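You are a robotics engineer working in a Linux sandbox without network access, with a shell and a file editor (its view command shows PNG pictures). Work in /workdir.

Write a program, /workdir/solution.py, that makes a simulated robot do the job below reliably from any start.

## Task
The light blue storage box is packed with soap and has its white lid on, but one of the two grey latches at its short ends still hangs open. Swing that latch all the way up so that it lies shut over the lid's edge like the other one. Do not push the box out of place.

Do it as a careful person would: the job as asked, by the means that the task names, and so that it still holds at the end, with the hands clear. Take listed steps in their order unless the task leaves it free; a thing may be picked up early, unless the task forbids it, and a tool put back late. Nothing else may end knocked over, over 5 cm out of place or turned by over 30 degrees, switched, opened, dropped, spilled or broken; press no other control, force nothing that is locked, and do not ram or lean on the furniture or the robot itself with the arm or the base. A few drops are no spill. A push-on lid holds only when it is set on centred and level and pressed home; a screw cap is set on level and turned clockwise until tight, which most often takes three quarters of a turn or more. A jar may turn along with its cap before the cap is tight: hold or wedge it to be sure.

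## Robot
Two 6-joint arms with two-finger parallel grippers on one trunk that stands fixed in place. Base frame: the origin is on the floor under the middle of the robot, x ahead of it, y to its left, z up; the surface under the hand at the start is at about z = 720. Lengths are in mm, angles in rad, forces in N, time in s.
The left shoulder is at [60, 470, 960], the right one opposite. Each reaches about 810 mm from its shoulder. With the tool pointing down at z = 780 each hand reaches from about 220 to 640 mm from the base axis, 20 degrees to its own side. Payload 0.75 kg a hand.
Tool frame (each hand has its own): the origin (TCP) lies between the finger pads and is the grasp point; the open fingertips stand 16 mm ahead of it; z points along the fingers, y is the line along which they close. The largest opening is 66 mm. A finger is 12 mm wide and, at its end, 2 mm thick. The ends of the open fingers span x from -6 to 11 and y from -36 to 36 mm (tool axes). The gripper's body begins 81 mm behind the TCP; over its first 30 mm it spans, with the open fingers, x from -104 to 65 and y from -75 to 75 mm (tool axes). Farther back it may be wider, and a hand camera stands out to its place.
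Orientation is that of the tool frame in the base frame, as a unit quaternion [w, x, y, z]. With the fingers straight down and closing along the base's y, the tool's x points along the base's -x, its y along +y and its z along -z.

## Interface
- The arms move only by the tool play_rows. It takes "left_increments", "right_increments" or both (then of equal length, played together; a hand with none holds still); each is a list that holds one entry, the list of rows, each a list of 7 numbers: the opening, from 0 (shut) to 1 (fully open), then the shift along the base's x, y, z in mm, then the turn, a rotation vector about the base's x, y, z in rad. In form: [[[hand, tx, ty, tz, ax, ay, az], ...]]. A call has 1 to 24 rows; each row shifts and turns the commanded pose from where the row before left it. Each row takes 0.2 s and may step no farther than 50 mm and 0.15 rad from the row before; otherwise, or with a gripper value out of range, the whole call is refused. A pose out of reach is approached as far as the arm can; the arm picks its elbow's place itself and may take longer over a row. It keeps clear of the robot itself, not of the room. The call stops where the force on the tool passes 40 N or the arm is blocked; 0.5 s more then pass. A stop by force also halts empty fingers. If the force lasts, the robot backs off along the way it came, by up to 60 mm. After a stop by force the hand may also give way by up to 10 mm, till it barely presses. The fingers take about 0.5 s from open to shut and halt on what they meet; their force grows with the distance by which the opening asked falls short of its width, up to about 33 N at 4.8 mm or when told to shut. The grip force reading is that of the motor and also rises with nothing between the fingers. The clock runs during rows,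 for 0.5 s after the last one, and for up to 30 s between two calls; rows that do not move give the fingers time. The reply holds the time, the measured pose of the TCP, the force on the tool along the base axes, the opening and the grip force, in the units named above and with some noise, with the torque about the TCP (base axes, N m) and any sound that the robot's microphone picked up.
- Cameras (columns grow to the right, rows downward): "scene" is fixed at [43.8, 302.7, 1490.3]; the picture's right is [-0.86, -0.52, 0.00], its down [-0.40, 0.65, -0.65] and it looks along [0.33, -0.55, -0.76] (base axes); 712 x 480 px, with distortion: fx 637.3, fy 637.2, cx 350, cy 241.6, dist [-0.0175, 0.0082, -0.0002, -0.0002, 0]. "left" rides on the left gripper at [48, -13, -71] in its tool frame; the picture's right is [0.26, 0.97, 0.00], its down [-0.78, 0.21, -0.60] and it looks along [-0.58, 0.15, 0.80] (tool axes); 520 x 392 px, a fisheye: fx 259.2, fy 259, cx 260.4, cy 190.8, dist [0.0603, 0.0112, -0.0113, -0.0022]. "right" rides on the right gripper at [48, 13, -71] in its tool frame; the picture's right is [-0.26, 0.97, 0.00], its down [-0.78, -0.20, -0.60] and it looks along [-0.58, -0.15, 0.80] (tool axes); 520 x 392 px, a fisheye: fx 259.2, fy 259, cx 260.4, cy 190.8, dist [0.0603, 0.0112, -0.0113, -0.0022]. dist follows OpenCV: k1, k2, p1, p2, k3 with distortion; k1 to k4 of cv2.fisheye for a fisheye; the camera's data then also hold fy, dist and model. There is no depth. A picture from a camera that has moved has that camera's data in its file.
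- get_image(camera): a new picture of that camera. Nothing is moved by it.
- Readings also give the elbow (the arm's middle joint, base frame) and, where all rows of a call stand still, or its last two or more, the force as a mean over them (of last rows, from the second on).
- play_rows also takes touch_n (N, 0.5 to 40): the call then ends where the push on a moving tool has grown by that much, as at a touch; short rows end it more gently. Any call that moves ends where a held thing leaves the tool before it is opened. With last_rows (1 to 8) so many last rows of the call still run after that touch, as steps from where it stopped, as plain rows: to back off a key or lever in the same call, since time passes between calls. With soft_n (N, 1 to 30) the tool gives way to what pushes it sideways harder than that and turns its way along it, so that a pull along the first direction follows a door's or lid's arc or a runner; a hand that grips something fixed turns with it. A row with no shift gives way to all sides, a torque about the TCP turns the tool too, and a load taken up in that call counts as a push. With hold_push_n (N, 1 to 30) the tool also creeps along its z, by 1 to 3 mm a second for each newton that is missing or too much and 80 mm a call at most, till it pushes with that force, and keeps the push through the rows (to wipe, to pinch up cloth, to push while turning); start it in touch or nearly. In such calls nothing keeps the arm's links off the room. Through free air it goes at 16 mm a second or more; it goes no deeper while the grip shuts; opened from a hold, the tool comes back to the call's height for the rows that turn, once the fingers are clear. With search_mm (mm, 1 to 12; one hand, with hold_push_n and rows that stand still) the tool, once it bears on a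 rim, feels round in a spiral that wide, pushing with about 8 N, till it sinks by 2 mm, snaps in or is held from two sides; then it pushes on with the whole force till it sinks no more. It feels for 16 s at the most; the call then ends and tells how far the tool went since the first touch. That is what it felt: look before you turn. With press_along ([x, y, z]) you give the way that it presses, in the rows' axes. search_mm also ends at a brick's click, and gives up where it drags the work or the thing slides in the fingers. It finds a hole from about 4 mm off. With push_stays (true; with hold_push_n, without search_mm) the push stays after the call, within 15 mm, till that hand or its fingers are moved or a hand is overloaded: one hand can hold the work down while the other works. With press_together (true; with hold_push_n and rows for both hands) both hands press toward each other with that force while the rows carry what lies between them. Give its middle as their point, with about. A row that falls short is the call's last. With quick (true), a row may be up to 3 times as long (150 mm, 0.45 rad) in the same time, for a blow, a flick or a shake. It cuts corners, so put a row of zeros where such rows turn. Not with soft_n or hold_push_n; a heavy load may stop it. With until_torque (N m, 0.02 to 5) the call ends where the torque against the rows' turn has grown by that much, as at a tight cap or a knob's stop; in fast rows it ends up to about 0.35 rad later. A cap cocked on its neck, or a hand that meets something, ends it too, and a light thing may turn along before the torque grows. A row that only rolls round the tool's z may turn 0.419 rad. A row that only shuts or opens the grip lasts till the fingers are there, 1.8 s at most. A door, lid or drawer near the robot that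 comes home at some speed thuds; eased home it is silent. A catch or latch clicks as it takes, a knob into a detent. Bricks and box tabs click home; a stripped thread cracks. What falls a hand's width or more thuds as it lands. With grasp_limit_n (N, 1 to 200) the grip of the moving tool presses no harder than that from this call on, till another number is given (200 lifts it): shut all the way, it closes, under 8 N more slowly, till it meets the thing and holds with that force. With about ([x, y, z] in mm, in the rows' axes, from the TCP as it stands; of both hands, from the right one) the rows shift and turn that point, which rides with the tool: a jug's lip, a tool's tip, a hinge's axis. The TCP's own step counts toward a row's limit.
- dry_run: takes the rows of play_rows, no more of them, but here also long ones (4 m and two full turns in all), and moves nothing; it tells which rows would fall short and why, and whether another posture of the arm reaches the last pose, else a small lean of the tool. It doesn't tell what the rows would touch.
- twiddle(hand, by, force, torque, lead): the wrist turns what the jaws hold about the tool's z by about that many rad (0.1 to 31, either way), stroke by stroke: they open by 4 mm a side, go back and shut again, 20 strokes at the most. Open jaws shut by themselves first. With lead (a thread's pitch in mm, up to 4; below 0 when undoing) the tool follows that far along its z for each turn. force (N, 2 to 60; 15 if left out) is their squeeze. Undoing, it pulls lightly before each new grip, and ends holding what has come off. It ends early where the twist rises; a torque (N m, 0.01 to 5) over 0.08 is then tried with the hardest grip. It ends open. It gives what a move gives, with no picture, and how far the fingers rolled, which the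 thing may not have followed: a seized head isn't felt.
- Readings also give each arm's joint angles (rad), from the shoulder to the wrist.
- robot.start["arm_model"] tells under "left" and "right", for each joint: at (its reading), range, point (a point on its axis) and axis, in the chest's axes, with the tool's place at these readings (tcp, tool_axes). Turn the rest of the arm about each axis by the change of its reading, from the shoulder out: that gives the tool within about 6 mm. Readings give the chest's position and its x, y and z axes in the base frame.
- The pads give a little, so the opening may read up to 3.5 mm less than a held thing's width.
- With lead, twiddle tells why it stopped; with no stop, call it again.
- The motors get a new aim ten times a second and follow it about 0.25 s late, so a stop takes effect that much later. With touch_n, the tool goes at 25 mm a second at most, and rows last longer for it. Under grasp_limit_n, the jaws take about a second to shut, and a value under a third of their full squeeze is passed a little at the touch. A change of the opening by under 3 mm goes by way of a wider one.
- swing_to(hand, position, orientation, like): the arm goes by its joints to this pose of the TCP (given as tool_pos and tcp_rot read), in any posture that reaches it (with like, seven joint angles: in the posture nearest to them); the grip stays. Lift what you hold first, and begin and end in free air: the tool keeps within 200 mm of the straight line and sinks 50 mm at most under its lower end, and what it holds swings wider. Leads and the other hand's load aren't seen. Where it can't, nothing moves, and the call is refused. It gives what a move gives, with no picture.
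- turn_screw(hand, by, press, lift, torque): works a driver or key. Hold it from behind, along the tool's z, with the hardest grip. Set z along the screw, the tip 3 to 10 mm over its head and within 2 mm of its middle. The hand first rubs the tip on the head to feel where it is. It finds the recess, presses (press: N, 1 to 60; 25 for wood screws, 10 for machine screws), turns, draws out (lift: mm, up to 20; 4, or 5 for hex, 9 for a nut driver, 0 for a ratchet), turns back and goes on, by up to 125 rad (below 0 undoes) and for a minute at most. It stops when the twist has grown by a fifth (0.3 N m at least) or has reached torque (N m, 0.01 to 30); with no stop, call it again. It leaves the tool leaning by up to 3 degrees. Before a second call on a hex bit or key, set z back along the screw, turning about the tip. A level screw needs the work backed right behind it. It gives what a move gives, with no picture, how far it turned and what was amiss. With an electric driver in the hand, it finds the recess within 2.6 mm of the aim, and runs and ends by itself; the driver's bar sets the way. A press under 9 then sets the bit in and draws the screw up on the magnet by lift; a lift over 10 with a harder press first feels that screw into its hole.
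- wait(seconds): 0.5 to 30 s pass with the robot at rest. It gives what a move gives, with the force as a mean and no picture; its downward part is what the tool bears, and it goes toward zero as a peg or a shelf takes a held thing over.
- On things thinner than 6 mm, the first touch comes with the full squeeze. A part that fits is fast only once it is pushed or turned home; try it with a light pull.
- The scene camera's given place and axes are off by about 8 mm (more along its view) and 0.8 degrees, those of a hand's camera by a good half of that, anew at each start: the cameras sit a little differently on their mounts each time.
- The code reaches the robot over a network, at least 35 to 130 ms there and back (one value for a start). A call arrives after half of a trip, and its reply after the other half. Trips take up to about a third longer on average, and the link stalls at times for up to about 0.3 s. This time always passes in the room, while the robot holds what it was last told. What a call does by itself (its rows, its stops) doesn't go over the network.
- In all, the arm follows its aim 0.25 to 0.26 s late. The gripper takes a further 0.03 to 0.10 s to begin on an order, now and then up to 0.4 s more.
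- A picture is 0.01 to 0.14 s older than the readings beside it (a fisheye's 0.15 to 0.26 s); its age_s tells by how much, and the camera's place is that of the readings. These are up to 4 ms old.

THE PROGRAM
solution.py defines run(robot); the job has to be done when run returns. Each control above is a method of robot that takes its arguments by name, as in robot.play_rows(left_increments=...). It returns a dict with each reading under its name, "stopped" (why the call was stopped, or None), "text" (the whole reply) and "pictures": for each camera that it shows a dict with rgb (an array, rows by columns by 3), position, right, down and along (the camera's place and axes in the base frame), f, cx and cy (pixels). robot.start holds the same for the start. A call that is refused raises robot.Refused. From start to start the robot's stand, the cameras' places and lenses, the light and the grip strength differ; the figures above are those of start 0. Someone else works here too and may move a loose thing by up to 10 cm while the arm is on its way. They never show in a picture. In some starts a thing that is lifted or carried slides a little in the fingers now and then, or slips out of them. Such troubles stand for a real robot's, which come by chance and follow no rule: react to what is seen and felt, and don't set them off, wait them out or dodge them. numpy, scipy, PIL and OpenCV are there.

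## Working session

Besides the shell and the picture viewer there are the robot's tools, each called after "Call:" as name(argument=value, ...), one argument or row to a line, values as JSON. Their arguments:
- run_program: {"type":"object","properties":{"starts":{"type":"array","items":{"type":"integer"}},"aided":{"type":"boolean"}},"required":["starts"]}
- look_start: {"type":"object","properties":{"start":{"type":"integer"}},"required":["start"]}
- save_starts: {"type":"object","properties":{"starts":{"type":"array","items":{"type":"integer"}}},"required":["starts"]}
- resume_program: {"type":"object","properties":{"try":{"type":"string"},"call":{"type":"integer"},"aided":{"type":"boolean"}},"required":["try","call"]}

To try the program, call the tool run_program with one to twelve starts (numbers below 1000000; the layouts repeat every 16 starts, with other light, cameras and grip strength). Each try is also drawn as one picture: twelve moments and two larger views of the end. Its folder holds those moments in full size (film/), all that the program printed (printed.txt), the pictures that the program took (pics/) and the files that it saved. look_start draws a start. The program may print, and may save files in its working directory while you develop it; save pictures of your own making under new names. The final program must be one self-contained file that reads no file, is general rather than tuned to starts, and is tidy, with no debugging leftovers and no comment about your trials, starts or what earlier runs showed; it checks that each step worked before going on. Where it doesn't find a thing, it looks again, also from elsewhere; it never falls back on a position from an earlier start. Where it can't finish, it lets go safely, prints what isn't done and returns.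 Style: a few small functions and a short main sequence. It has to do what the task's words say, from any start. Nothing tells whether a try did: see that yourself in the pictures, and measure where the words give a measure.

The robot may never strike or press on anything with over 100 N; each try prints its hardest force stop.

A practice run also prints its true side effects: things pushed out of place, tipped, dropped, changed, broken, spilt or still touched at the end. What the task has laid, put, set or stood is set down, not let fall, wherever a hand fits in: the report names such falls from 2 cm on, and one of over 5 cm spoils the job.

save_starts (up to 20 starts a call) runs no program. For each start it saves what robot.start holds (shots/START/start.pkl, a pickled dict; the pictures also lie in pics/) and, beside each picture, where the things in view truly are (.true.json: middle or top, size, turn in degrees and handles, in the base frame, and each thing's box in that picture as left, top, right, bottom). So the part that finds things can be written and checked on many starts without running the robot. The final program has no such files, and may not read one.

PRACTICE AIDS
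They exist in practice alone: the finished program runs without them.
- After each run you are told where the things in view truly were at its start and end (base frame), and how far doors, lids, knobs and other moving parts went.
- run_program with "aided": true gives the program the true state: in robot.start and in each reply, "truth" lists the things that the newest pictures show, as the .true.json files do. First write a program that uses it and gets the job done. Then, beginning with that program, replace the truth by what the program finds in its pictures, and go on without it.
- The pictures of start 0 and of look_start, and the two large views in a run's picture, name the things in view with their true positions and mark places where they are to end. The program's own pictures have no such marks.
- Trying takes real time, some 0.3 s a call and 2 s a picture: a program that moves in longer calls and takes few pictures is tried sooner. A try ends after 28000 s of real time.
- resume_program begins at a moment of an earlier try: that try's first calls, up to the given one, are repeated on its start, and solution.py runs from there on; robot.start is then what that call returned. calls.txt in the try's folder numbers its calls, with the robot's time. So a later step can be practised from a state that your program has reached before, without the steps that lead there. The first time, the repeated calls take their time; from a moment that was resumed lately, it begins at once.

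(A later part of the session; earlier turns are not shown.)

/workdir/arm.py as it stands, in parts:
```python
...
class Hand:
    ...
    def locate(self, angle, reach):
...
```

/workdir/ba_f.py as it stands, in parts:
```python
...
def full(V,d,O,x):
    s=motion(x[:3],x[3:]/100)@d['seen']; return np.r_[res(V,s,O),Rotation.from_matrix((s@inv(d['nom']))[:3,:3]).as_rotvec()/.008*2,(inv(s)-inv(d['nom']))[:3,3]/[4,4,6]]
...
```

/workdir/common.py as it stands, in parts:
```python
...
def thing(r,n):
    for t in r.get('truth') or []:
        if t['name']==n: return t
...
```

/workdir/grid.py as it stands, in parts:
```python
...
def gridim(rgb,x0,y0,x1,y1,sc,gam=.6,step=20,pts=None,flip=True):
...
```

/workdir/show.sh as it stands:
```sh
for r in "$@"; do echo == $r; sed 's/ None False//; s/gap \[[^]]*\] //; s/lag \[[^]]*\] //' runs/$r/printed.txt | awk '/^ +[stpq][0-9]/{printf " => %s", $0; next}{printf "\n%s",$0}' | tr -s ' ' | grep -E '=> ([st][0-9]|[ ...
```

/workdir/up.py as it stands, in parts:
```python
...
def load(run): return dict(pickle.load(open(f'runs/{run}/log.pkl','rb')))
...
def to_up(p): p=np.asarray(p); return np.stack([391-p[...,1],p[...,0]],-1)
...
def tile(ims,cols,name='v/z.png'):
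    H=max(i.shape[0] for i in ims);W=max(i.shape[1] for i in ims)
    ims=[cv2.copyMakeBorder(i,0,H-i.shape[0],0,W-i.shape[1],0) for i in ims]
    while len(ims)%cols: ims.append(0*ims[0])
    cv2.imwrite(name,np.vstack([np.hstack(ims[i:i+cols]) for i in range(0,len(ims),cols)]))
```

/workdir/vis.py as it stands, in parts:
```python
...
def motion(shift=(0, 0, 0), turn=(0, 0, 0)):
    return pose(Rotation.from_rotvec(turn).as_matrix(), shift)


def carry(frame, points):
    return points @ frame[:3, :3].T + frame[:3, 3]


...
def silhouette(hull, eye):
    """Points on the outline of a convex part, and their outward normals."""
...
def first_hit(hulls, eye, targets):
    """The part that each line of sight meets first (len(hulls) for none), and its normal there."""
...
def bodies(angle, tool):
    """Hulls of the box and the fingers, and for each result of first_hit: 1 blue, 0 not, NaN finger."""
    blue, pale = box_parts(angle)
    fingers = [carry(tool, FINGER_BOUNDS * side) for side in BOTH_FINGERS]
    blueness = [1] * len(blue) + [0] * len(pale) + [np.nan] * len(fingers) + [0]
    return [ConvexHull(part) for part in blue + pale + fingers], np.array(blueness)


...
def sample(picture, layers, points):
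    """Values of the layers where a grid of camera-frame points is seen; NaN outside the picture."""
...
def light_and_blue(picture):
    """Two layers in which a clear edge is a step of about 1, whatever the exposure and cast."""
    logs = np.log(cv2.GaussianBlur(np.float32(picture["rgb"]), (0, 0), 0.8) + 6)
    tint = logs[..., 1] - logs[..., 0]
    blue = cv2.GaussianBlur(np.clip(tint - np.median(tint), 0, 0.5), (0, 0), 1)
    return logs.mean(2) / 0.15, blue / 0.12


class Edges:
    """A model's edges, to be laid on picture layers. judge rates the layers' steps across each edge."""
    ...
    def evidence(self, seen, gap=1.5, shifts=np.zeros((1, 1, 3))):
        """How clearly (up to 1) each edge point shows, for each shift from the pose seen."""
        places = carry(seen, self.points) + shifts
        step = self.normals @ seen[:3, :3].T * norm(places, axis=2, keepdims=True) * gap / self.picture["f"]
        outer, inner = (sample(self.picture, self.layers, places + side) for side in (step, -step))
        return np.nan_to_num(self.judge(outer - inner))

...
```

```bash
cd /workdir && sh show.sh 015_start0 015_start4 015_start8
```

```text
== 015_start0
step (0, 0, -37) miss [ 1.5 0.4 -0.8] [-5.3, 12.3, 8.9] => s0 [ -0.3 0.7 -37.6] [(168.0, [330.0, -27.0, 846.0])]
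step (-18, 0, -36) miss [ 0.4 0.2 -1.4] [-5.4, 11.8, 7.0] => s1 [-18.9 0.3 -37.4] [(168.0, [330.0, -27.0, 846.0])]
step (-18, 0, -28) miss [-0.1 0. -0.4] [5.2, -9.9, -12.6] => s2 [-17.8 0. -28.3] [(168.0, [330.0, -27.0, 846.0])]
step (-18, 0, -21) miss [ 1.7 0.2 -7.2] [7.2, -12.3, -17.4] => s3 [-16.1 0.3 -28.3] [(164.3, [330.0, -27.0, 846.0])]
step (-9, 0, -22) miss [ 1.8 -0.3 -7. ] [8.4, -10.9, -17.4] => s4 [ -6.7 -0.3 -29. ] [(145.5, [330.0, -27.0, 846.0])]
step (-2, 0, -21) miss [ 1.3 -0.6 -7. ] [7.0, -12.0, -15.7] => s5 [ -0.3 -0.6 -27.8] [(131.9, [330.0, -27.0, 846.0])]
step (5, 0, -18) miss [ 0.8 -0.5 -5.4] [5.9, -9.9, -15.6] => s6 [ 5.3 -0.5 -19.1] [(100.1, [330.0, -27.0, 846.0])]
step (11, 0, -14) miss [-1. 0. 1.5] [6.4, -11.7, -12.2] => s7 [ 10.2 0.1 -12.4] [(84.3, [330.0, -27.0, 846.0])]
step (16, 0, -9) miss [-1.7 1. 0.4] [6.6, -11.3, -11.2] => s8 [14.7 0.8 -8.5] [(74.3, [330.0, -27.0, 846.0])]
step (19, 0, -3) miss [-1.4 1. 0.7] [4.2, -9.5, -12.7] => s9 [17.9 0.8 -2.1] [(60.1, [330.0, -27.0, 846.0])]
step (20, 0, 3) miss [-1.7 0.6 1.1] [4.9, -9.4, -13.2] => s10 [18.8 0.5 3.8] [(44.9, [330.0, -27.0, 846.0])]
step (19, 0, 9) miss [-0.8 0.5 0.9] [4.7, -9.4, -12.7] => s11 [18.3 0.4 10. ] [(32.0, [330.0, -27.0, 846.0])]
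step (17, 0, 14) miss [-0.3 0.1 -0.6] [-2.0, 3.1, -9.9] => s12 [16. -0.1 14.5] [(20.2, [330.0, -27.0, 846.0])]
step (14.5, 0, 17) miss [ 0.2 -0.4 -1.3] [-3.1, 5.8, -11.4] => s13 [14.6 -0.4 15.8] [(15.6, [330.0, -27.0, 846.0])]
step (45, 0, -5) miss [ 0.2 1.3 -0.2] [2.6, -4.2, 6.0] => p0 [45.7 1.2 -5.9] [(15.6, [330.0, -27.0, 846.0])]
step (16, 0, 14) miss [ 0.3 0.1 -1.8] [-5.7, 11.3, 5.4] => t0 [15.6 0.1 12.3] [(15.6, [330.0, -27.0, 846.0])]
step (15, 0, 20) miss [ 0.4 0.4 -3.5] [4.8, -7.1, -14.4] => t1 [15.4 0.4 16.7] [(15.5, [330.0, -27.0, 846.0])]
step (14, 0, 25) miss [ 1.9 0.2 -8.2] [1.5, -2.7, -17.2] => t2 [15.8 0.3 16.9] [(15.5, [330.0, -27.0, 846.0])]
step (12, 0, 25) miss [ 1.6 0.3 -5.9] [-3.1, 5.5, -13.4] => t3 [13.2 0.4 19.7] [(8.1, [330.0, -27.0, 846.0])]
step (10, 0, 25) miss [ 2.1 0.1 -3.9] [-5.2, 7.8, -11.2] => t4 [11.8 0.1 21.6] [(5.1, [331.0, -27.0, 847.0])]
step (8, 0, 25) miss [ 3.1 -0.1 -3.7] [-7.9, 14.0, -0.1] => t5 [10.8 -0.2 21.3] [(-0.0, [331.0, -27.0, 846.0])]
step (6, 0, 25) miss [ 3. -0. -4.] [-9.0, 17.0, 6.5] => t6 [ 8.6 -0. 21. ] [(-0.0, [331.0, -28.0, 846.0])]
step (45, 0, -5) miss [ 0.5 -0.9 -1.5] [1.7, -3.9, 3.3] => q0 [46. -0.5 -7. ] [(-0.0, [331.0, -28.0, 846.0])]
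== 015_start4
step (0, 0, -37) miss [ 1.3 -1. -0.5] [-8.1, 11.3, 8.0] => s0 [ 1. -1.1 -37.8] [(168.0, [430.0, -27.0, 846.0])]
step (-18, 0, -36) miss [ 1.7 -0.4 -1. ] [-10.1, 10.9, 6.5] => s1 [-17.2 -0.4 -37.2] [(168.0, [432.0, -29.0, 846.0])]
step (-18, 0, -28) miss [ 0.9 0.2 -3.1] [9.7, -9.3, -12.7] => s2 [-16.9 0.5 -30.9] [(168.0, [432.0, -29.0, 846.0])]
step (-18, 0, -21) miss [ 1.5 0.9 -7.2] [10.3, -12.0, -15.3] => s3 [-16.3 0.9 -28.2] [(167.0, [432.0, -29.0, 846.0])]
step (-9, 0, -22) miss [ 1.6 -0. -7.2] [11.0, -12.7, -14.5] => s4 [ -6.9 -0.1 -29.1] [(149.4, [432.0, -29.0, 846.0])]
step (-2, 0, -21) miss [ 1.9 -0.7 -7.3] [10.5, -12.3, -13.8] => s5 [ 0.4 -0.7 -28.1] [(134.7, [432.0, -29.0, 846.0])]
step (5, 0, -18) miss [ 1.2 -1.4 -7.8] [11.4, -11.6, -13.7] => s6 [ 6.7 -1.5 -25.6] [(120.7, [432.0, -29.0, 846.0])]
step (11, 0, -14) miss [ 1.1 -1.7 -6.7] [10.4, -10.9, -12.7] => s7 [ 11.6 -1.7 -16.4] [(93.2, [432.0, -29.0, 846.0])]
step (16, 0, -9) miss [ 0.3 -0.2 -1.4] [10.7, -10.5, -10.5] => s8 [ 16.5 -0.2 -10. ] [(77.6, [432.0, -29.0, 846.0])]
step (19, 0, -3) miss [-0.5 -0.1 -0.6] [7.2, -9.5, -12.7] => s9 [18.7 -0.1 -3.3] [(62.4, [432.0, -29.0, 846.0])]
step (20, 0, 3) miss [ 0.2 0. -0.5] [9.8, -9.1, -11.6] => s10 [20.4 0. 2.6] [(50.0, [432.0, -29.0, 846.0])]
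step (19, 0, 9) miss [ 0.4 -0. -1.4] [-1.8, 2.1, -10.3] => s11 [19. -0.2 8.8] [(36.3, [432.0, -29.0, 846.0])]
step (17, 0, 14) miss [-0.5 -1.1 -0.5] [-1.7, 2.3, -10.1] => s12 [16. -0.9 14. ] [(23.6, [432.0, -29.0, 846.0])]
step (14.5, 0, 17) miss [-0.8 0.2 -0.3] [-1.7, 0.9, -10.9] => s13 [13.5 0.2 17. ] [(16.0, [432.0, -29.0, 846.0])]
step (45, 0, -5) miss [ 1.5 1.6 -1.8] [3.4, -3.1, 5.9] => p0 [47. 1.4 -7.4] [(15.9, [432.0, -29.0, 846.0])]
step (16, 0, 14) miss [-0.3 -0.2 -0.7] [-10.0, 10.8, 5.0] => t0 [15.2 -0.1 12.9] [(15.4, [432.0, -29.0, 846.0])]
step (15, 0, 20) miss [ 0.6 -0.9 -2.7] [10.0, -9.9, -12.7] => t1 [15.8 -0.8 17.4] [(15.4, [432.0, -29.0, 846.0])]
step (14, 0, 25) miss [ 1.7 -0.6 -7.5] [-3.0, 5.7, -12.1] => t2 [15.1 -1. 17.7] [(15.0, [432.0, -29.0, 846.0])]
step (12, 0, 25) miss [ 1.7 -0.3 -5.1] [-4.9, 6.0, -11.1] => t3 [12.6 -0.1 21. ] [(7.7, [432.0, -29.0, 847.0])]
step (10, 0, 25) miss [ 2.1 -0.1 -3.4] [-8.4, 10.1, -2.6] => t4 [11.9 0.1 21.9] [(5.6, [432.0, -29.0, 847.0])]
step (8, 0, 25) miss [ 0.9 -0.3 -3.2] [-8.6, 8.9, 7.3] => t5 [ 8.7 -0.2 21.8] [(-0.0, [432.0, -29.0, 846.0])]
step (6, 0, 25) miss [ 1.8 -0.4 -3.1] [-12.7, 13.4, -0.7] => t6 [ 7.6 -0.5 21.9] [(-0.0, [433.0, -29.0, 846.0])]
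step (45, 0, -5) miss [ 0.6 0.1 -1.5] [3.1, -2.9, 5.2] => q0 [46.1 0.4 -7.5] [(0.0, [432.0, -29.0, 846.0])]
== 015_start8
step (0, 0, -37) miss [ 0.5 0.3 -0.7] [-6.2, 10.1, 7.9] => s0 [ -0.5 0.3 -37.4] [(168.0, [380.0, -27.0, 846.0])]
step (-18, 0, -36) miss [ 0.6 0.1 -1.1] [-5.7, 10.0, 6.8] => s1 [-18.3 0.5 -37. ] [(168.0, [380.0, -27.0, 846.0])]
step (-18, 0, -28) miss [-0.1 0.3 -1.4] [7.4, -10.3, -12.5] => s2 [-17.8 0.4 -29.4] [(168.0, [380.0, -27.0, 846.0])]
step (-18, 0, -21) miss [ 1.4 0.2 -6.9] [8.2, -11.1, -16.4] => s3 [-16.5 0.3 -27.8] [(165.5, [380.0, -27.0, 846.0])]
step (-9, 0, -22) miss [ 1.5 0.1 -6.9] [8.6, -12.1, -14.7] => s4 [ -6.9 0.2 -28.8] [(146.5, [380.0, -27.0, 846.0])]
step (-2, 0, -21) miss [ 1.9 -0.3 -6.6] [8.4, -10.1, -15.2] => s5 [ 0.4 -0.2 -27.4] [(131.1, [380.0, -27.0, 846.0])]
step (5, 0, -18) miss [ 1.3 -0.1 -6.3] [7.5, -10.0, -14.1] => s6 [ 5.6 -0.3 -19.9] [(102.2, [380.0, -27.0, 846.0])]
step (11, 0, -14) miss [-0.4 0.4 1. ] [7.1, -10.4, -12.0] => s7 [ 11.1 0.4 -12.9] [(86.1, [380.0, -27.0, 846.0])]
step (16, 0, -9) miss [-0.6 -0.1 0.7] [7.0, -11.5, -11.4] => s8 [15.8 -0.2 -7.9] [(74.1, [380.0, -27.0, 846.0])]
step (19, 0, -3) miss [-0.3 0.4 0.8] [6.9, -9.3, -11.6] => s9 [19.4 0.5 -2.4] [(57.9, [380.0, -27.0, 846.0])]
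step (20, 0, 3) miss [-0.4 0.2 0.7] [5.7, -8.7, -12.9] => s10 [19.8 0.1 3.8] [(46.2, [380.0, -27.0, 846.0])]
step (19, 0, 9) miss [ 0.4 0.3 -1. ] [-1.1, 2.3, -11.4] => s11 [18.9 0.1 8.6] [(36.0, [380.0, -27.0, 846.0])]
step (17, 0, 14) miss [-1.9 -0.7 1.3] [0.3, 2.4, -10.5] => s12 [14.5 -0.8 16. ] [(17.4, [380.0, -27.0, 846.0])]
step (14.5, 0, 17) miss [ 0.2 -0.8 -0.4] [3.2, -3.2, -12.5] => s13 [14.7 -0.7 16.7] [(15.9, [380.0, -27.0, 846.0])]
step (45, 0, -5) miss [ 0.5 0.1 -1.2] [1.6, -4.0, 6.4] => p0 [46.1 -0.9 -7.2] [(15.9, [380.0, -27.0, 846.0])]
step (16, 0, 14) miss [ 0.3 0.6 -0.1] [-6.5, 10.0, 5.3] => t0 [15.3 0.4 14. ] [(15.9, [380.0, -27.0, 846.0])]
step (15, 0, 20) miss [ 0.5 0.3 -3.2] [2.8, -4.6, -13.9] => t1 [15.6 0.3 16.9] [(15.9, [380.0, -27.0, 846.0])]
step (14, 0, 25) miss [ 1.8 0.2 -8.1] [0.6, 0.2, -15.7] => t2 [15.7 0.2 17. ] [(15.8, [380.0, -27.0, 846.0])]
step (12, 0, 25) miss [ 1.5 0.2 -5.7] [-3.0, 5.3, -13.4] => t3 [13. 0.1 19.7] [(7.5, [380.0, -27.0, 846.0])]
step (10, 0, 25) miss [ 1.1 0.1 -3.2] [-5.5, 8.9, -9.0] => t4 [10.9 0. 21.9] [(-0.0, [381.0, -27.0, 846.0])]
step (8, 0, 25) miss [ 1.8 -0.4 -3.3] [-9.3, 13.9, 2.5] => t5 [ 9.6 -0.4 21.8] [(-0.0, [381.0, -27.0, 846.0])]
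step (6, 0, 25) miss [ 2.1 -0.6 -3.7] [-9.7, 15.9, 4.9] => t6 [ 7.6 -0.7 21.3] [(-0.0, [382.0, -28.0, 846.0])]
step (45, 0, -5) miss [ 0.7 0.5 -0.3] [2.3, -3.8, 5.9] => q0 [46.3 0.7 -6. ] [(-0.0, [382.0, -28.0, 846.0])]
```

```bash
cd /workdir && cat > crops.py <<'E'
import sys,io,contextlib; from solution import *; from up import *; from common import thing; from t_fing import pix
ims=[]
for run in sys.argv[2:]:
  L=load(run)
  class R: start=L['start']
  for t in sys.argv[1].split(','):
    r=L[t]; h=Hand(R,'left',r['box']); h.skew=r['skew']; h.mount=r['mount']; h.state=r['last']; h.pictures.append(r['pictures']['left']); l=thing(r,'blue box right latch')
    with contextlib.redirect_stdout(io.StringIO()): seen=h.locate(l['now'],15)
    x,y=to_up(pix(h.pictures[-1],carry(seen,np.array([[5,0,15.]])))[0]).astype(int); x=min(x,392-85)
    ims.append(gridim(upr(h.pictures[-1]['rgb']),x-75,y-45,x+85,y+50,2.3,.8,0,flip=False))
tile(ims,5)
E
python3 crops.py p0,p1,p2,p3,p4,q0,q1,q2,q3,q4 015_start0 015_start4 015_start8
```

```text
(no output)
```

View /workdir/v/z.png

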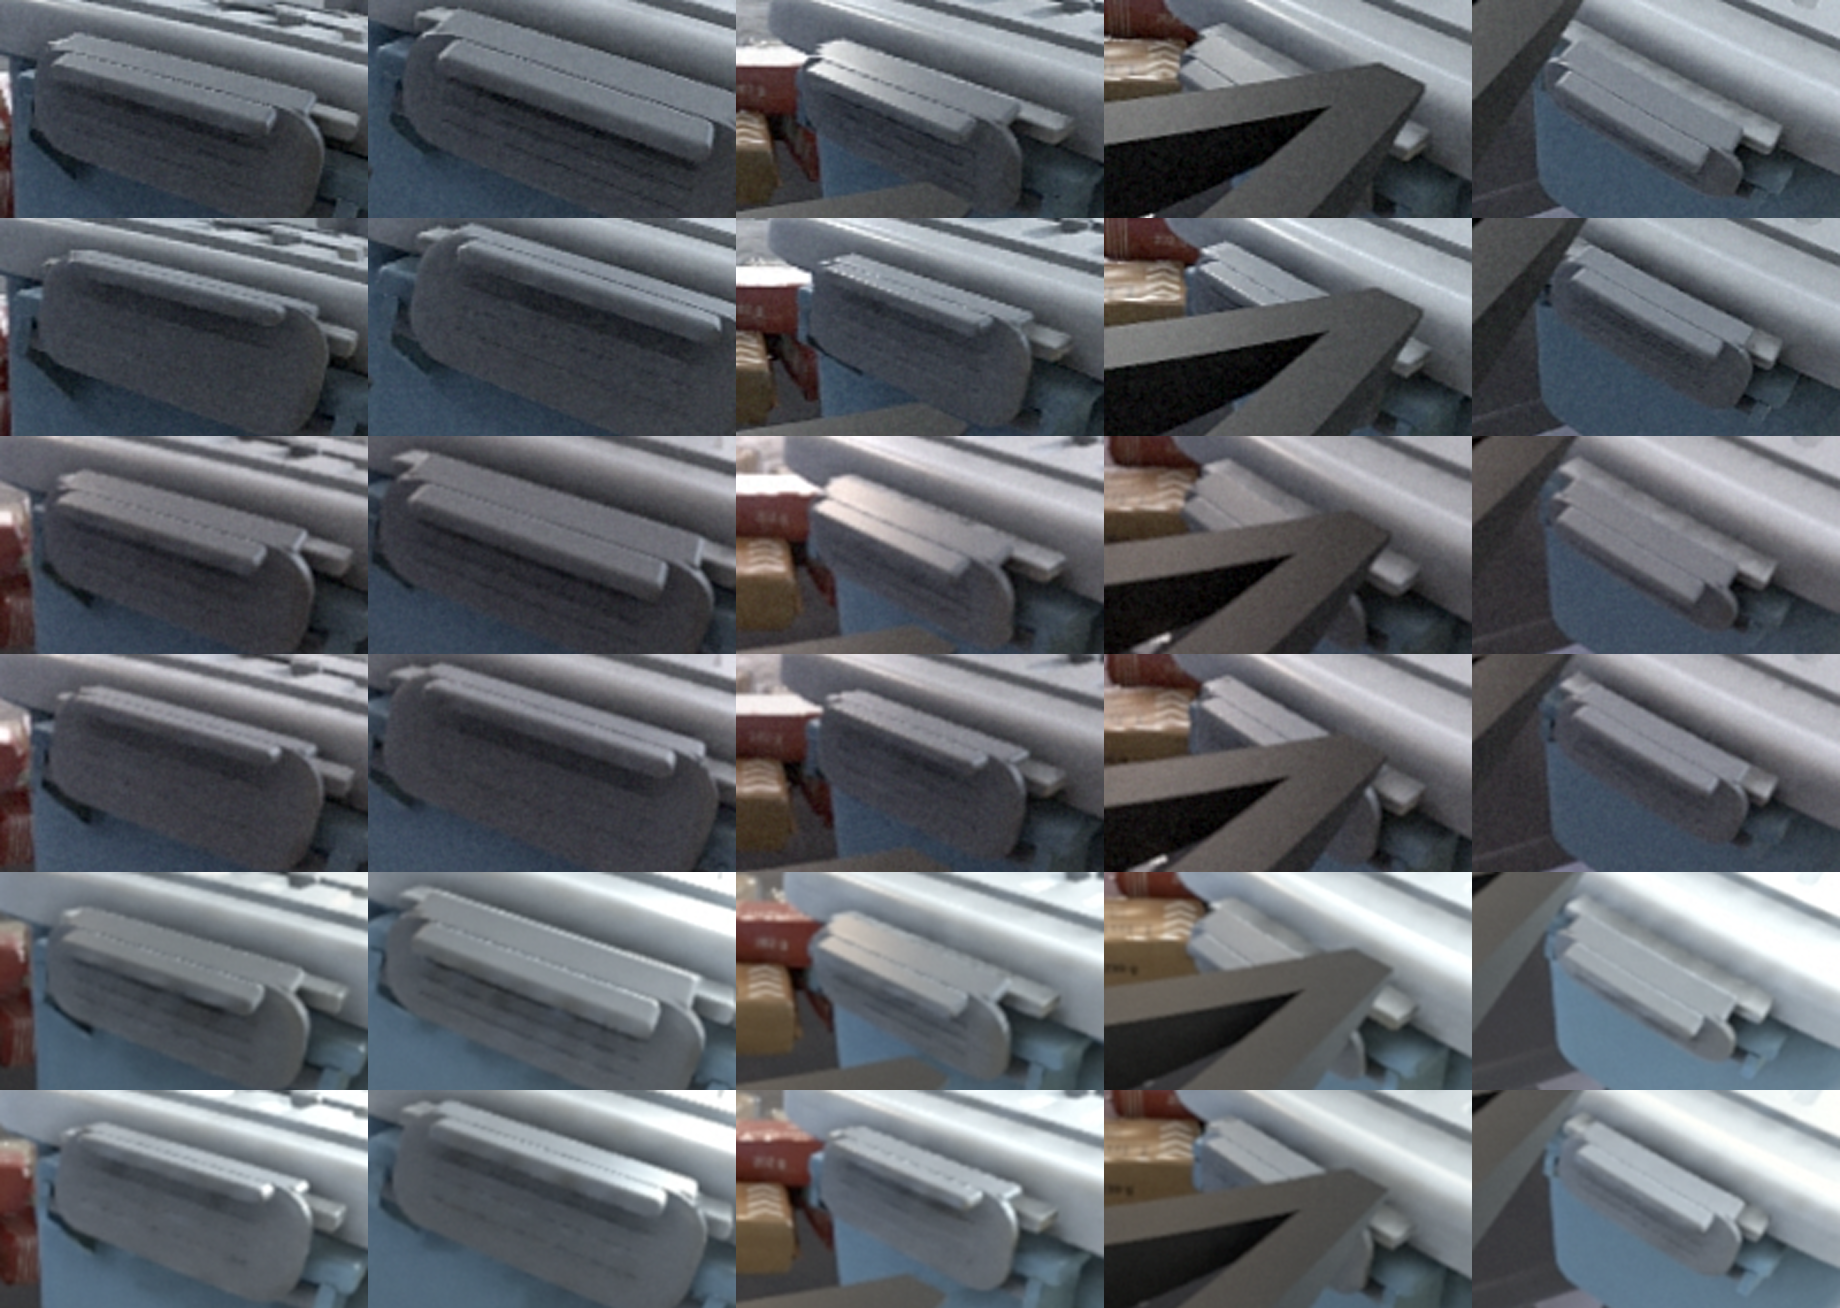

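```bash
cd /workdir && cat > t_ang2.py <<'E'
import sys,io,contextlib,os,pickle; from solution import *; from up import load; from common import thing
from multiprocessing import Pool
cv2.setNumThreads(0)
jobs=[(f'{r}_start{s}',t) for t in ['0','a','p0','q0','p1','q1','p2','q2','p4','q4'] for r in('014','015') for s in(0,4,8) if not(r=='014' and t in'0a')]
def fit(a):
    run,t=a; L=load(run)
    class R: start=L['start']
    r=L[t]; h=Hand(R,'left',r['box']); h.skew=r['skew']; h.mount=r['mount']; h.state=r['last']; h.pictures.append(r['pictures']['left'])
    with contextlib.redirect_stdout(io.StringIO()): seen=h.locate(168 if t in '0a' else 7,45)
    return run+' '+t,r['pictures']['left'],seen,h.mount,thing(r,'blue box right latch')['now']
def scores(pic,layers,seen,mount,angle):
    eye,tool=inv(seen)[:3,3],inv(seen)@mount; hulls,blueness=bodies(angle,tool); E=[]
    for index in (5,6,7):
        p,n=silhouette(hulls[index],eye); o=first_hit(hulls,eye,p+n)[0]; ch=blueness[o]; sh=(first_hit(hulls,eye,p-.3*n)[0]==index)&(ch>=0)
        E.append((p[sh],n[sh],ch[sh],np.full(sh.sum(),index),o[sh]))
    p,n,ch,k,o=map(np.concatenate,zip(*E))
    if not len(p): return [0]*4
    l=Edges(pic,layers,p,n,lambda s:s[0]).evidence(seen)[0]; b=Edges(pic,layers,p,n,lambda s:s[1]).evidence(seen,2)[0]
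    under=(k==7)&(n[:,2]<-.3)
    e1=np.where(ch,np.tanh(b),np.tanh(abs(l))); e2=np.where(under,np.tanh(-l),e1); e3=np.where(ch,np.tanh(b),np.where(under,np.tanh(-l),.5*np.tanh(abs(l))))
    return e1.sum()/(len(p)+10),e2.sum()/(len(p)+10),e3.sum()/(len(p)+10),np.tanh(-l[under]/2).sum()/(under.sum()+3)+np.tanh(b[ch>0]).sum()/((ch>0).sum()+5)
def ang(i):
    name,pic,seen,mount,true=D[i]; A=np.r_[-6:24:2,24:180:4]; lay=light_and_blue(pic); S=np.array([scores(pic,lay,seen,mount,a) for a in A]); o=f'{name:15} {true:6}'
    for sc in S.T: b=A[sc.argmax()]; o+=f" | {b:4}{'*' if abs(b-true)>(4 if true<30 else 15) else ' '} {sc.max():.2f} m{sc.max()-sc[abs(A-b)>(7 if b<30 else 30)].max():.2f}"
    return o
if __name__=='__main__':
    if not os.path.exists('seen2.pkl'):
        with Pool(2) as P: D=P.map(fit,jobs)
        import t_ang; SE=pickle.load(open('seen.pkl','rb'))
        for (run,t,_,_),s in zip(t_ang.jobs,SE):
            if t in('v2','v6') or (run=='007_start9' and t in '0a'): r=load(run)[t]; D.append((run+' '+t,r['pictures']['left'],s,t_ang.M[run[4:]],thing(r,'blue box right latch')['now']))
        pickle.dump(D,open('seen2.pkl','wb'))
    D=pickle.load(open('seen2.pkl','rb'))
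    with Pool(2) as P:
        for x in P.imap(ang,range(len(D))): print(x,flush=True)
E
time OMP_NUM_THREADS=1 python3 t_ang2.py
```

```text
015_start0 0     168.0 |  136* 0.63 m0.03 |  136* 0.63 m0.05 |  172  0.56 m0.04 |   -4* 0.87 m0.01
015_start4 0     168.0 |  172  0.54 m0.07 |  172  0.54 m0.09 |  172  0.54 m0.23 |   -6* 0.67 m0.01
015_start8 0     168.0 |  172  0.53 m0.05 |  172  0.53 m0.05 |  172  0.53 m0.25 |  168  0.64 m0.02
015_start0 a     168.0 |  156  0.73 m0.15 |  156  0.73 m0.15 |  168  0.67 m0.30 |   28* 0.87 m0.00
015_start4 a     168.0 |  156  0.73 m0.14 |  156  0.73 m0.14 |  164  0.66 m0.28 |    4* 0.83 m0.05
015_start8 a     168.0 |  152* 0.69 m0.13 |  152* 0.69 m0.13 |  168  0.64 m0.20 |   24* 0.83 m0.01
014_start0 p0     15.9 |   14  0.79 m0.05 |   14  0.79 m0.07 |   14  0.61 m0.05 |    8* 1.63 m0.23
014_start4 p0     69.6 |   68  0.61 m0.04 |    4* 0.57 m0.06 |   68  0.53 m0.16 |   -6* 0.86 m0.01
014_start8 p0     65.5 |   68  0.57 m0.03 |    6* 0.53 m0.06 |   68  0.50 m0.16 |    6* 0.81 m0.14
015_start0 p0     15.6 |   14  0.78 m0.05 |   14  0.78 m0.07 |   14  0.60 m0.05 |    6* 1.63 m0.09
015_start4 p0     15.9 |   14  0.73 m0.01 |   14  0.73 m0.01 |   14  0.56 m0.02 |    8* 1.58 m0.33
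015_start8 p0     15.9 |   14  0.70 m0.03 |   14  0.70 m0.03 |   14  0.55 m0.01 |    6* 1.47 m0.04
014_start0 q0     15.6 |   14  0.78 m0.04 |   14  0.78 m0.04 |   14  0.60 m0.04 |    8* 1.60 m0.23
014_start4 q0     82.2 |   84  0.66 m0.08 |    4* 0.58 m0.04 |   84  0.47 m0.10 |    4* 0.89 m0.02
014_start8 q0     76.4 |   80  0.62 m0.07 |    6* 0.55 m0.03 |   76  0.51 m0.15 |    6* 0.87 m0.12
015_start0 q0     -0.0 |   -2  0.81 m0.03 |   -2  0.81 m0.18 |   -2  0.60 m0.19 |    0  1.49 m0.88
015_start4 q0      0.0 |   -4  0.82 m0.05 |   -4  0.82 m0.18 |   -4  0.60 m0.12 |   -6* 1.51 m0.19
015_start8 q0     -0.0 |   -6* 0.81 m0.06 |   -6* 0.81 m0.11 |   -6* 0.59 m0.05 |   -6* 1.45 m0.18
014_start0 p1     15.9 |   14  0.71 m0.04 |   14  0.71 m0.05 |   14  0.54 m0.03 |    8* 1.52 m0.56
014_start4 p1     69.6 |   72  0.64 m0.06 |    4* 0.58 m0.02 |   72  0.58 m0.21 |    4* 0.90 m0.03
014_start8 p1     65.5 |   68  0.57 m0.02 |   28* 0.55 m0.00 |   68  0.53 m0.16 |    4* 0.91 m0.21
015_start0 p1     15.6 |   14  0.74 m0.09 |   14  0.74 m0.09 |   14  0.56 m0.04 |   14  1.54 m0.03
015_start4 p1     15.9 |   14  0.75 m0.04 |   14  0.75 m0.04 |   14  0.57 m0.01 |    8* 1.59 m0.72
015_start8 p1     15.9 |    8* 0.70 m0.10 |    8* 0.70 m0.11 |    8* 0.54 m0.11 |    8* 1.42 m0.57
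014_start0 q1     15.6 |   14  0.74 m0.05 |   14  0.74 m0.08 |   14  0.55 m0.04 |    6* 1.51 m0.01
014_start4 q1     82.2 |   84  0.68 m0.09 |    2* 0.59 m0.02 |   84  0.52 m0.08 |    4* 0.94 m0.06
014_start8 q1     76.4 |   80  0.61 m0.04 |   28* 0.56 m0.00 |   80  0.45 m0.05 |    4* 0.92 m0.14
015_start0 q1     -0.0 |    2  0.77 m0.00 |    2  0.77 m0.00 |    2  0.56 m0.01 |    2  1.45 m0.06
015_start4 q1      0.0 |   -6* 0.84 m0.05 |   -6* 0.84 m0.07 |   -6* 0.60 m0.04 |   -6* 1.52 m0.17
015_start8 q1     -0.0 |   -6* 0.80 m0.05 |   -6* 0.80 m0.05 |   -6* 0.58 m0.02 |   -6* 1.46 m0.13
014_start0 p2     15.9 |   14  0.72 m0.06 |   14  0.72 m0.06 |   14  0.51 m0.05 |    8* 1.38 m0.52
014_start4 p2     69.6 |   72  0.64 m0.06 |   72  0.63 m0.06 |   68  0.43 m0.06 |   68  0.83 m0.07
014_start8 p2     65.5 |   60  0.58 m0.03 |   60  0.54 m0.07 |   60  0.48 m0.18 |   64  1.01 m0.22
015_start0 p2     15.6 |   16  0.72 m0.06 |   14  0.71 m0.06 |   14  0.50 m0.03 |    8* 1.38 m0.57
015_start4 p2     15.9 |   16  0.71 m0.08 |   16  0.71 m0.08 |   12  0.48 m0.06 |   10* 1.38 m0.56
015_start8 p2     15.9 |   14  0.68 m0.05 |   14  0.68 m0.05 |   14  0.48 m0.03 |    8* 1.29 m0.17
014_start0 q2     15.6 |   14  0.71 m0.05 |   14  0.71 m0.06 |   14  0.52 m0.03 |    8* 1.45 m0.61
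014_start4 q2     82.2 |   80  0.74 m0.11 |   80  0.74 m0.12 |   80  0.46 m0.06 |   80  1.02 m0.20
014_start8 q2     76.4 |   72  0.66 m0.08 |   72  0.63 m0.07 |   72  0.44 m0.09 |   72  1.00 m0.19
015_start0 q2     -0.0 |   -6* 0.79 m0.06 |   -6* 0.79 m0.06 |   -6* 0.55 m0.03 |   -6* 1.41 m0.13
015_start4 q2      0.0 |   -6* 0.78 m0.08 |   -6* 0.78 m0.08 |   -6* 0.55 m0.05 |   -4  1.48 m0.51
015_start8 q2     -0.0 |   -6* 0.73 m0.05 |   -6* 0.73 m0.05 |   -6* 0.53 m0.02 |   -6* 1.43 m0.15
014_start0 p4     15.9 |   12  0.65 m0.07 |   12  0.65 m0.09 |   12  0.52 m0.09 |   12  1.51 m0.68
014_start4 p4     69.6 |   72  0.67 m0.11 |   28* 0.63 m0.06 |   72  0.46 m0.07 |   72  0.81 m0.17
014_start8 p4     65.5 |   64  0.71 m0.14 |   64  0.65 m0.09 |   64  0.45 m0.08 |    6* 0.90 m0.01
015_start0 p4     15.6 |   12  0.62 m0.01 |   12  0.62 m0.09 |   14  0.49 m0.05 |   14  1.42 m0.71
015_start4 p4     15.9 |   12  0.61 m0.05 |   12  0.61 m0.08 |   12  0.47 m0.09 |   14  1.39 m0.69
015_start8 p4     15.9 |    8* 0.59 m0.12 |    8* 0.59 m0.12 |    8* 0.45 m0.09 |    8* 1.25 m0.53
014_start0 q4     15.6 |   10* 0.65 m0.09 |   10* 0.65 m0.12 |   10* 0.51 m0.08 |   12  1.51 m0.70
014_start4 q4     82.2 |   84  0.67 m0.08 |    8* 0.59 m0.07 |   84  0.47 m0.08 |    8* 0.72 m0.03
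014_start8 q4     76.4 |   72  0.66 m0.17 |   32* 0.59 m0.01 |   72  0.46 m0.02 |   76  0.82 m0.12
015_start0 q4     -0.0 |    2  0.72 m0.05 |    2  0.72 m0.05 |    2  0.54 m0.02 |   -2  1.54 m0.89
015_start4 q4      0.0 |    2  0.71 m0.03 |    2  0.71 m0.03 |    2  0.53 m0.01 |   -2  1.53 m0.85
015_start8 q4     -0.0 |    2  0.67 m0.00 |    2  0.67 m0.00 |   -6* 0.51 m0.00 |   -4  1.44 m0.31
007_start9 0     168.0 |  168  0.65 m0.08 |  168  0.65 m0.08 |  168  0.64 m0.28 |   -6* 0.87 m0.07
007_start9 a     168.0 |  168  0.66 m0.03 |  168  0.66 m0.03 |  172  0.64 m0.09 |   -4* 0.93 m0.04
008_start5 v2    168.0 |  160  0.70 m0.13 |  160  0.70 m0.13 |  164  0.60 m0.23 |    8* 0.85 m0.00
008_start5 v6    168.0 |  136* 0.57 m0.03 |  136* 0.57 m0.08 |  172  0.49 m0.03 |  172  0.60 m0.00
009_start5 v2     59.4 |   14* 0.62 m0.06 |   -2* 0.56 m0.05 |   56  0.50 m0.13 |    2* 0.91 m0.25
009_start5 v6     59.4 |   56  0.50 m0.07 |   36* 0.41 m0.07 |   56  0.47 m0.26 |   56  0.59 m0.10
010_start5 v2     14.1 |   10* 0.73 m0.04 |   10* 0.73 m0.04 |   10* 0.55 m0.01 |    4* 1.49 m0.11
010_start5 v6     14.1 |   14  0.63 m0.04 |   14  0.63 m0.04 |   14  0.48 m0.02 |   10* 1.17 m0.45
011_start5 v2      0.1 |   -6* 0.80 m0.05 |   -6* 0.80 m0.11 |   -6* 0.59 m0.05 |    0  1.42 m0.73
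011_start5 v6      0.1 |   -4* 0.63 m0.04 |   -4* 0.63 m0.10 |   -2  0.47 m0.12 |   -4* 1.18 m0.58
real	0m43.461s
user	1m13.460s
sys	0m5.973s
```

```bash
cd /workdir && cat > t_ang3.py <<'E'
import pickle; from solution import *
np.set_printoptions(suppress=True,linewidth=220)
for name,pic,seen,mount,true in pickle.load(open('seen2.pkl','rb')):
    A=np.arange(-14,41); lip=np.linspace((14.4,-20,23.6),(14.4,20,23.6),30)
    arc=np.array([carry(seen@motion(turn=(0,np.radians(a),0)),lip) for a in A])
    prof=np.nanmedian(sample(pic,light_and_blue(pic),arc)[0],axis=1); o=''
    for g in(4,6):
        drop=prof[:-2*g]-prof[2*g:]; B=A[g:-g]; b=B[drop.argmax()]; o+=f' | {b:4} {drop.max():.1f} other {drop[abs(B-b)>10].max():.1f}'
    if true<30 or name[-1] in '04': print(f'{name:15} {true:6}',o)
E
python3 t_ang3.py
```

```text
015_start0 0     168.0  |   -2 7.9 other 4.3 |   -4 10.3 other 2.6
015_start4 0     168.0  |   -7 7.9 other 2.6 |   -8 10.5 other 1.3
015_start8 0     168.0  |   -6 7.5 other 3.7 |   -8 8.3 other 2.2
014_start0 p0     15.9  |   14 6.3 other 0.6 |   14 9.1 other 0.9
014_start4 p0     69.6  |    5 8.1 other 2.3 |    3 11.4 other 1.0
014_start8 p0     65.5  |    7 6.8 other 0.6 |    4 8.6 other 0.6
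015_start0 p0     15.6  |   14 6.3 other 0.6 |   13 9.1 other 0.6
015_start4 p0     15.9  |   14 5.9 other 0.2 |   13 8.4 other 0.3
015_start8 p0     15.9  |   14 4.6 other 0.2 |   12 6.4 other 0.2
014_start0 q0     15.6  |   14 6.2 other 0.6 |   14 8.9 other 1.0
014_start4 q0     82.2  |    7 8.4 other 4.8 |    5 11.6 other 4.3
014_start8 q0     76.4  |    7 6.7 other 3.8 |    4 8.3 other 3.3
015_start0 q0     -0.0  |   -5 5.6 other 3.2 |    0 7.8 other -0.2
015_start4 q0      0.0  |   -4 5.7 other 2.1 |   -1 7.7 other 0.1
015_start8 q0     -0.0  |   -4 4.6 other 1.8 |   -1 6.4 other -0.1
014_start0 p1     15.9  |   14 8.4 other 0.8 |   13 10.5 other 0.9
015_start0 p1     15.6  |   14 8.9 other 1.0 |   12 11.1 other 0.9
015_start4 p1     15.9  |   13 7.7 other 0.5 |   12 9.2 other 0.4
015_start8 p1     15.9  |   13 5.8 other 0.6 |   11 6.6 other 0.2
014_start0 q1     15.6  |   14 7.8 other 0.8 |   13 10.3 other 0.8
015_start0 q1     -0.0  |   -3 6.0 other 2.6 |    0 9.8 other 0.1
015_start4 q1      0.0  |   -3 6.1 other 1.3 |    0 9.1 other -0.1
015_start8 q1     -0.0  |   -4 5.3 other 1.3 |   -1 7.7 other 0.2
014_start0 p2     15.9  |   13 8.5 other 0.7 |   12 9.5 other 0.6
015_start0 p2     15.6  |   13 8.4 other 0.7 |   12 9.3 other 0.6
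015_start4 p2     15.9  |   13 7.6 other 0.8 |   14 8.8 other 0.6
015_start8 p2     15.9  |   12 4.5 other 0.3 |   14 6.0 other 0.5
014_start0 q2     15.6  |   13 8.2 other 0.6 |   12 9.3 other 0.5
015_start0 q2     -0.0  |    0 6.1 other 0.8 |    1 8.5 other 0.8
015_start4 q2      0.0  |    0 6.5 other -0.0 |    1 8.0 other -0.0
015_start8 q2     -0.0  |    0 4.7 other -0.1 |    1 6.8 other -0.2
014_start0 p4     15.9  |   15 5.4 other 0.5 |   15 6.1 other 0.5
014_start4 p4     69.6  |  -10 8.5 other 3.3 |   -8 8.9 other 4.0
014_start8 p4     65.5  |  -10 7.2 other 3.9 |   -8 6.0 other 4.2
015_start0 p4     15.6  |   16 5.4 other 0.5 |   16 5.9 other 0.5
015_start4 p4     15.9  |   16 4.8 other 0.2 |   15 5.4 other 0.2
015_start8 p4     15.9  |   11 3.3 other 0.1 |   10 3.8 other 0.0
014_start0 q4     15.6  |   15 5.7 other 0.4 |   15 6.4 other 0.4
014_start4 q4     82.2  |   -9 8.6 other 3.1 |   -8 9.2 other 3.8
014_start8 q4     76.4  |  -10 7.1 other 4.1 |   -8 5.4 other 4.5
015_start0 q4     -0.0  |    0 6.5 other -0.0 |    1 7.2 other -0.1
015_start4 q4      0.0  |    0 5.9 other -0.1 |    1 6.9 other -0.1
015_start8 q4     -0.0  |    1 4.2 other -0.0 |    1 5.3 other -0.1
007_start9 0     168.0  |   -6 8.5 other 3.4 |   -8 11.0 other 2.1
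010_start5 v2     14.1  |   12 4.5 other 0.5 |   10 6.9 other 0.7
010_start5 v6     14.1  |   13 1.8 other -0.2 |   11 1.9 other -0.8
011_start5 v2      0.1  |   -4 4.2 other 2.0 |   -1 6.2 other -0.2
011_start5 v6      0.1  |   -6 0.2 other 0.2 |   11 0.2 other 0.2
```

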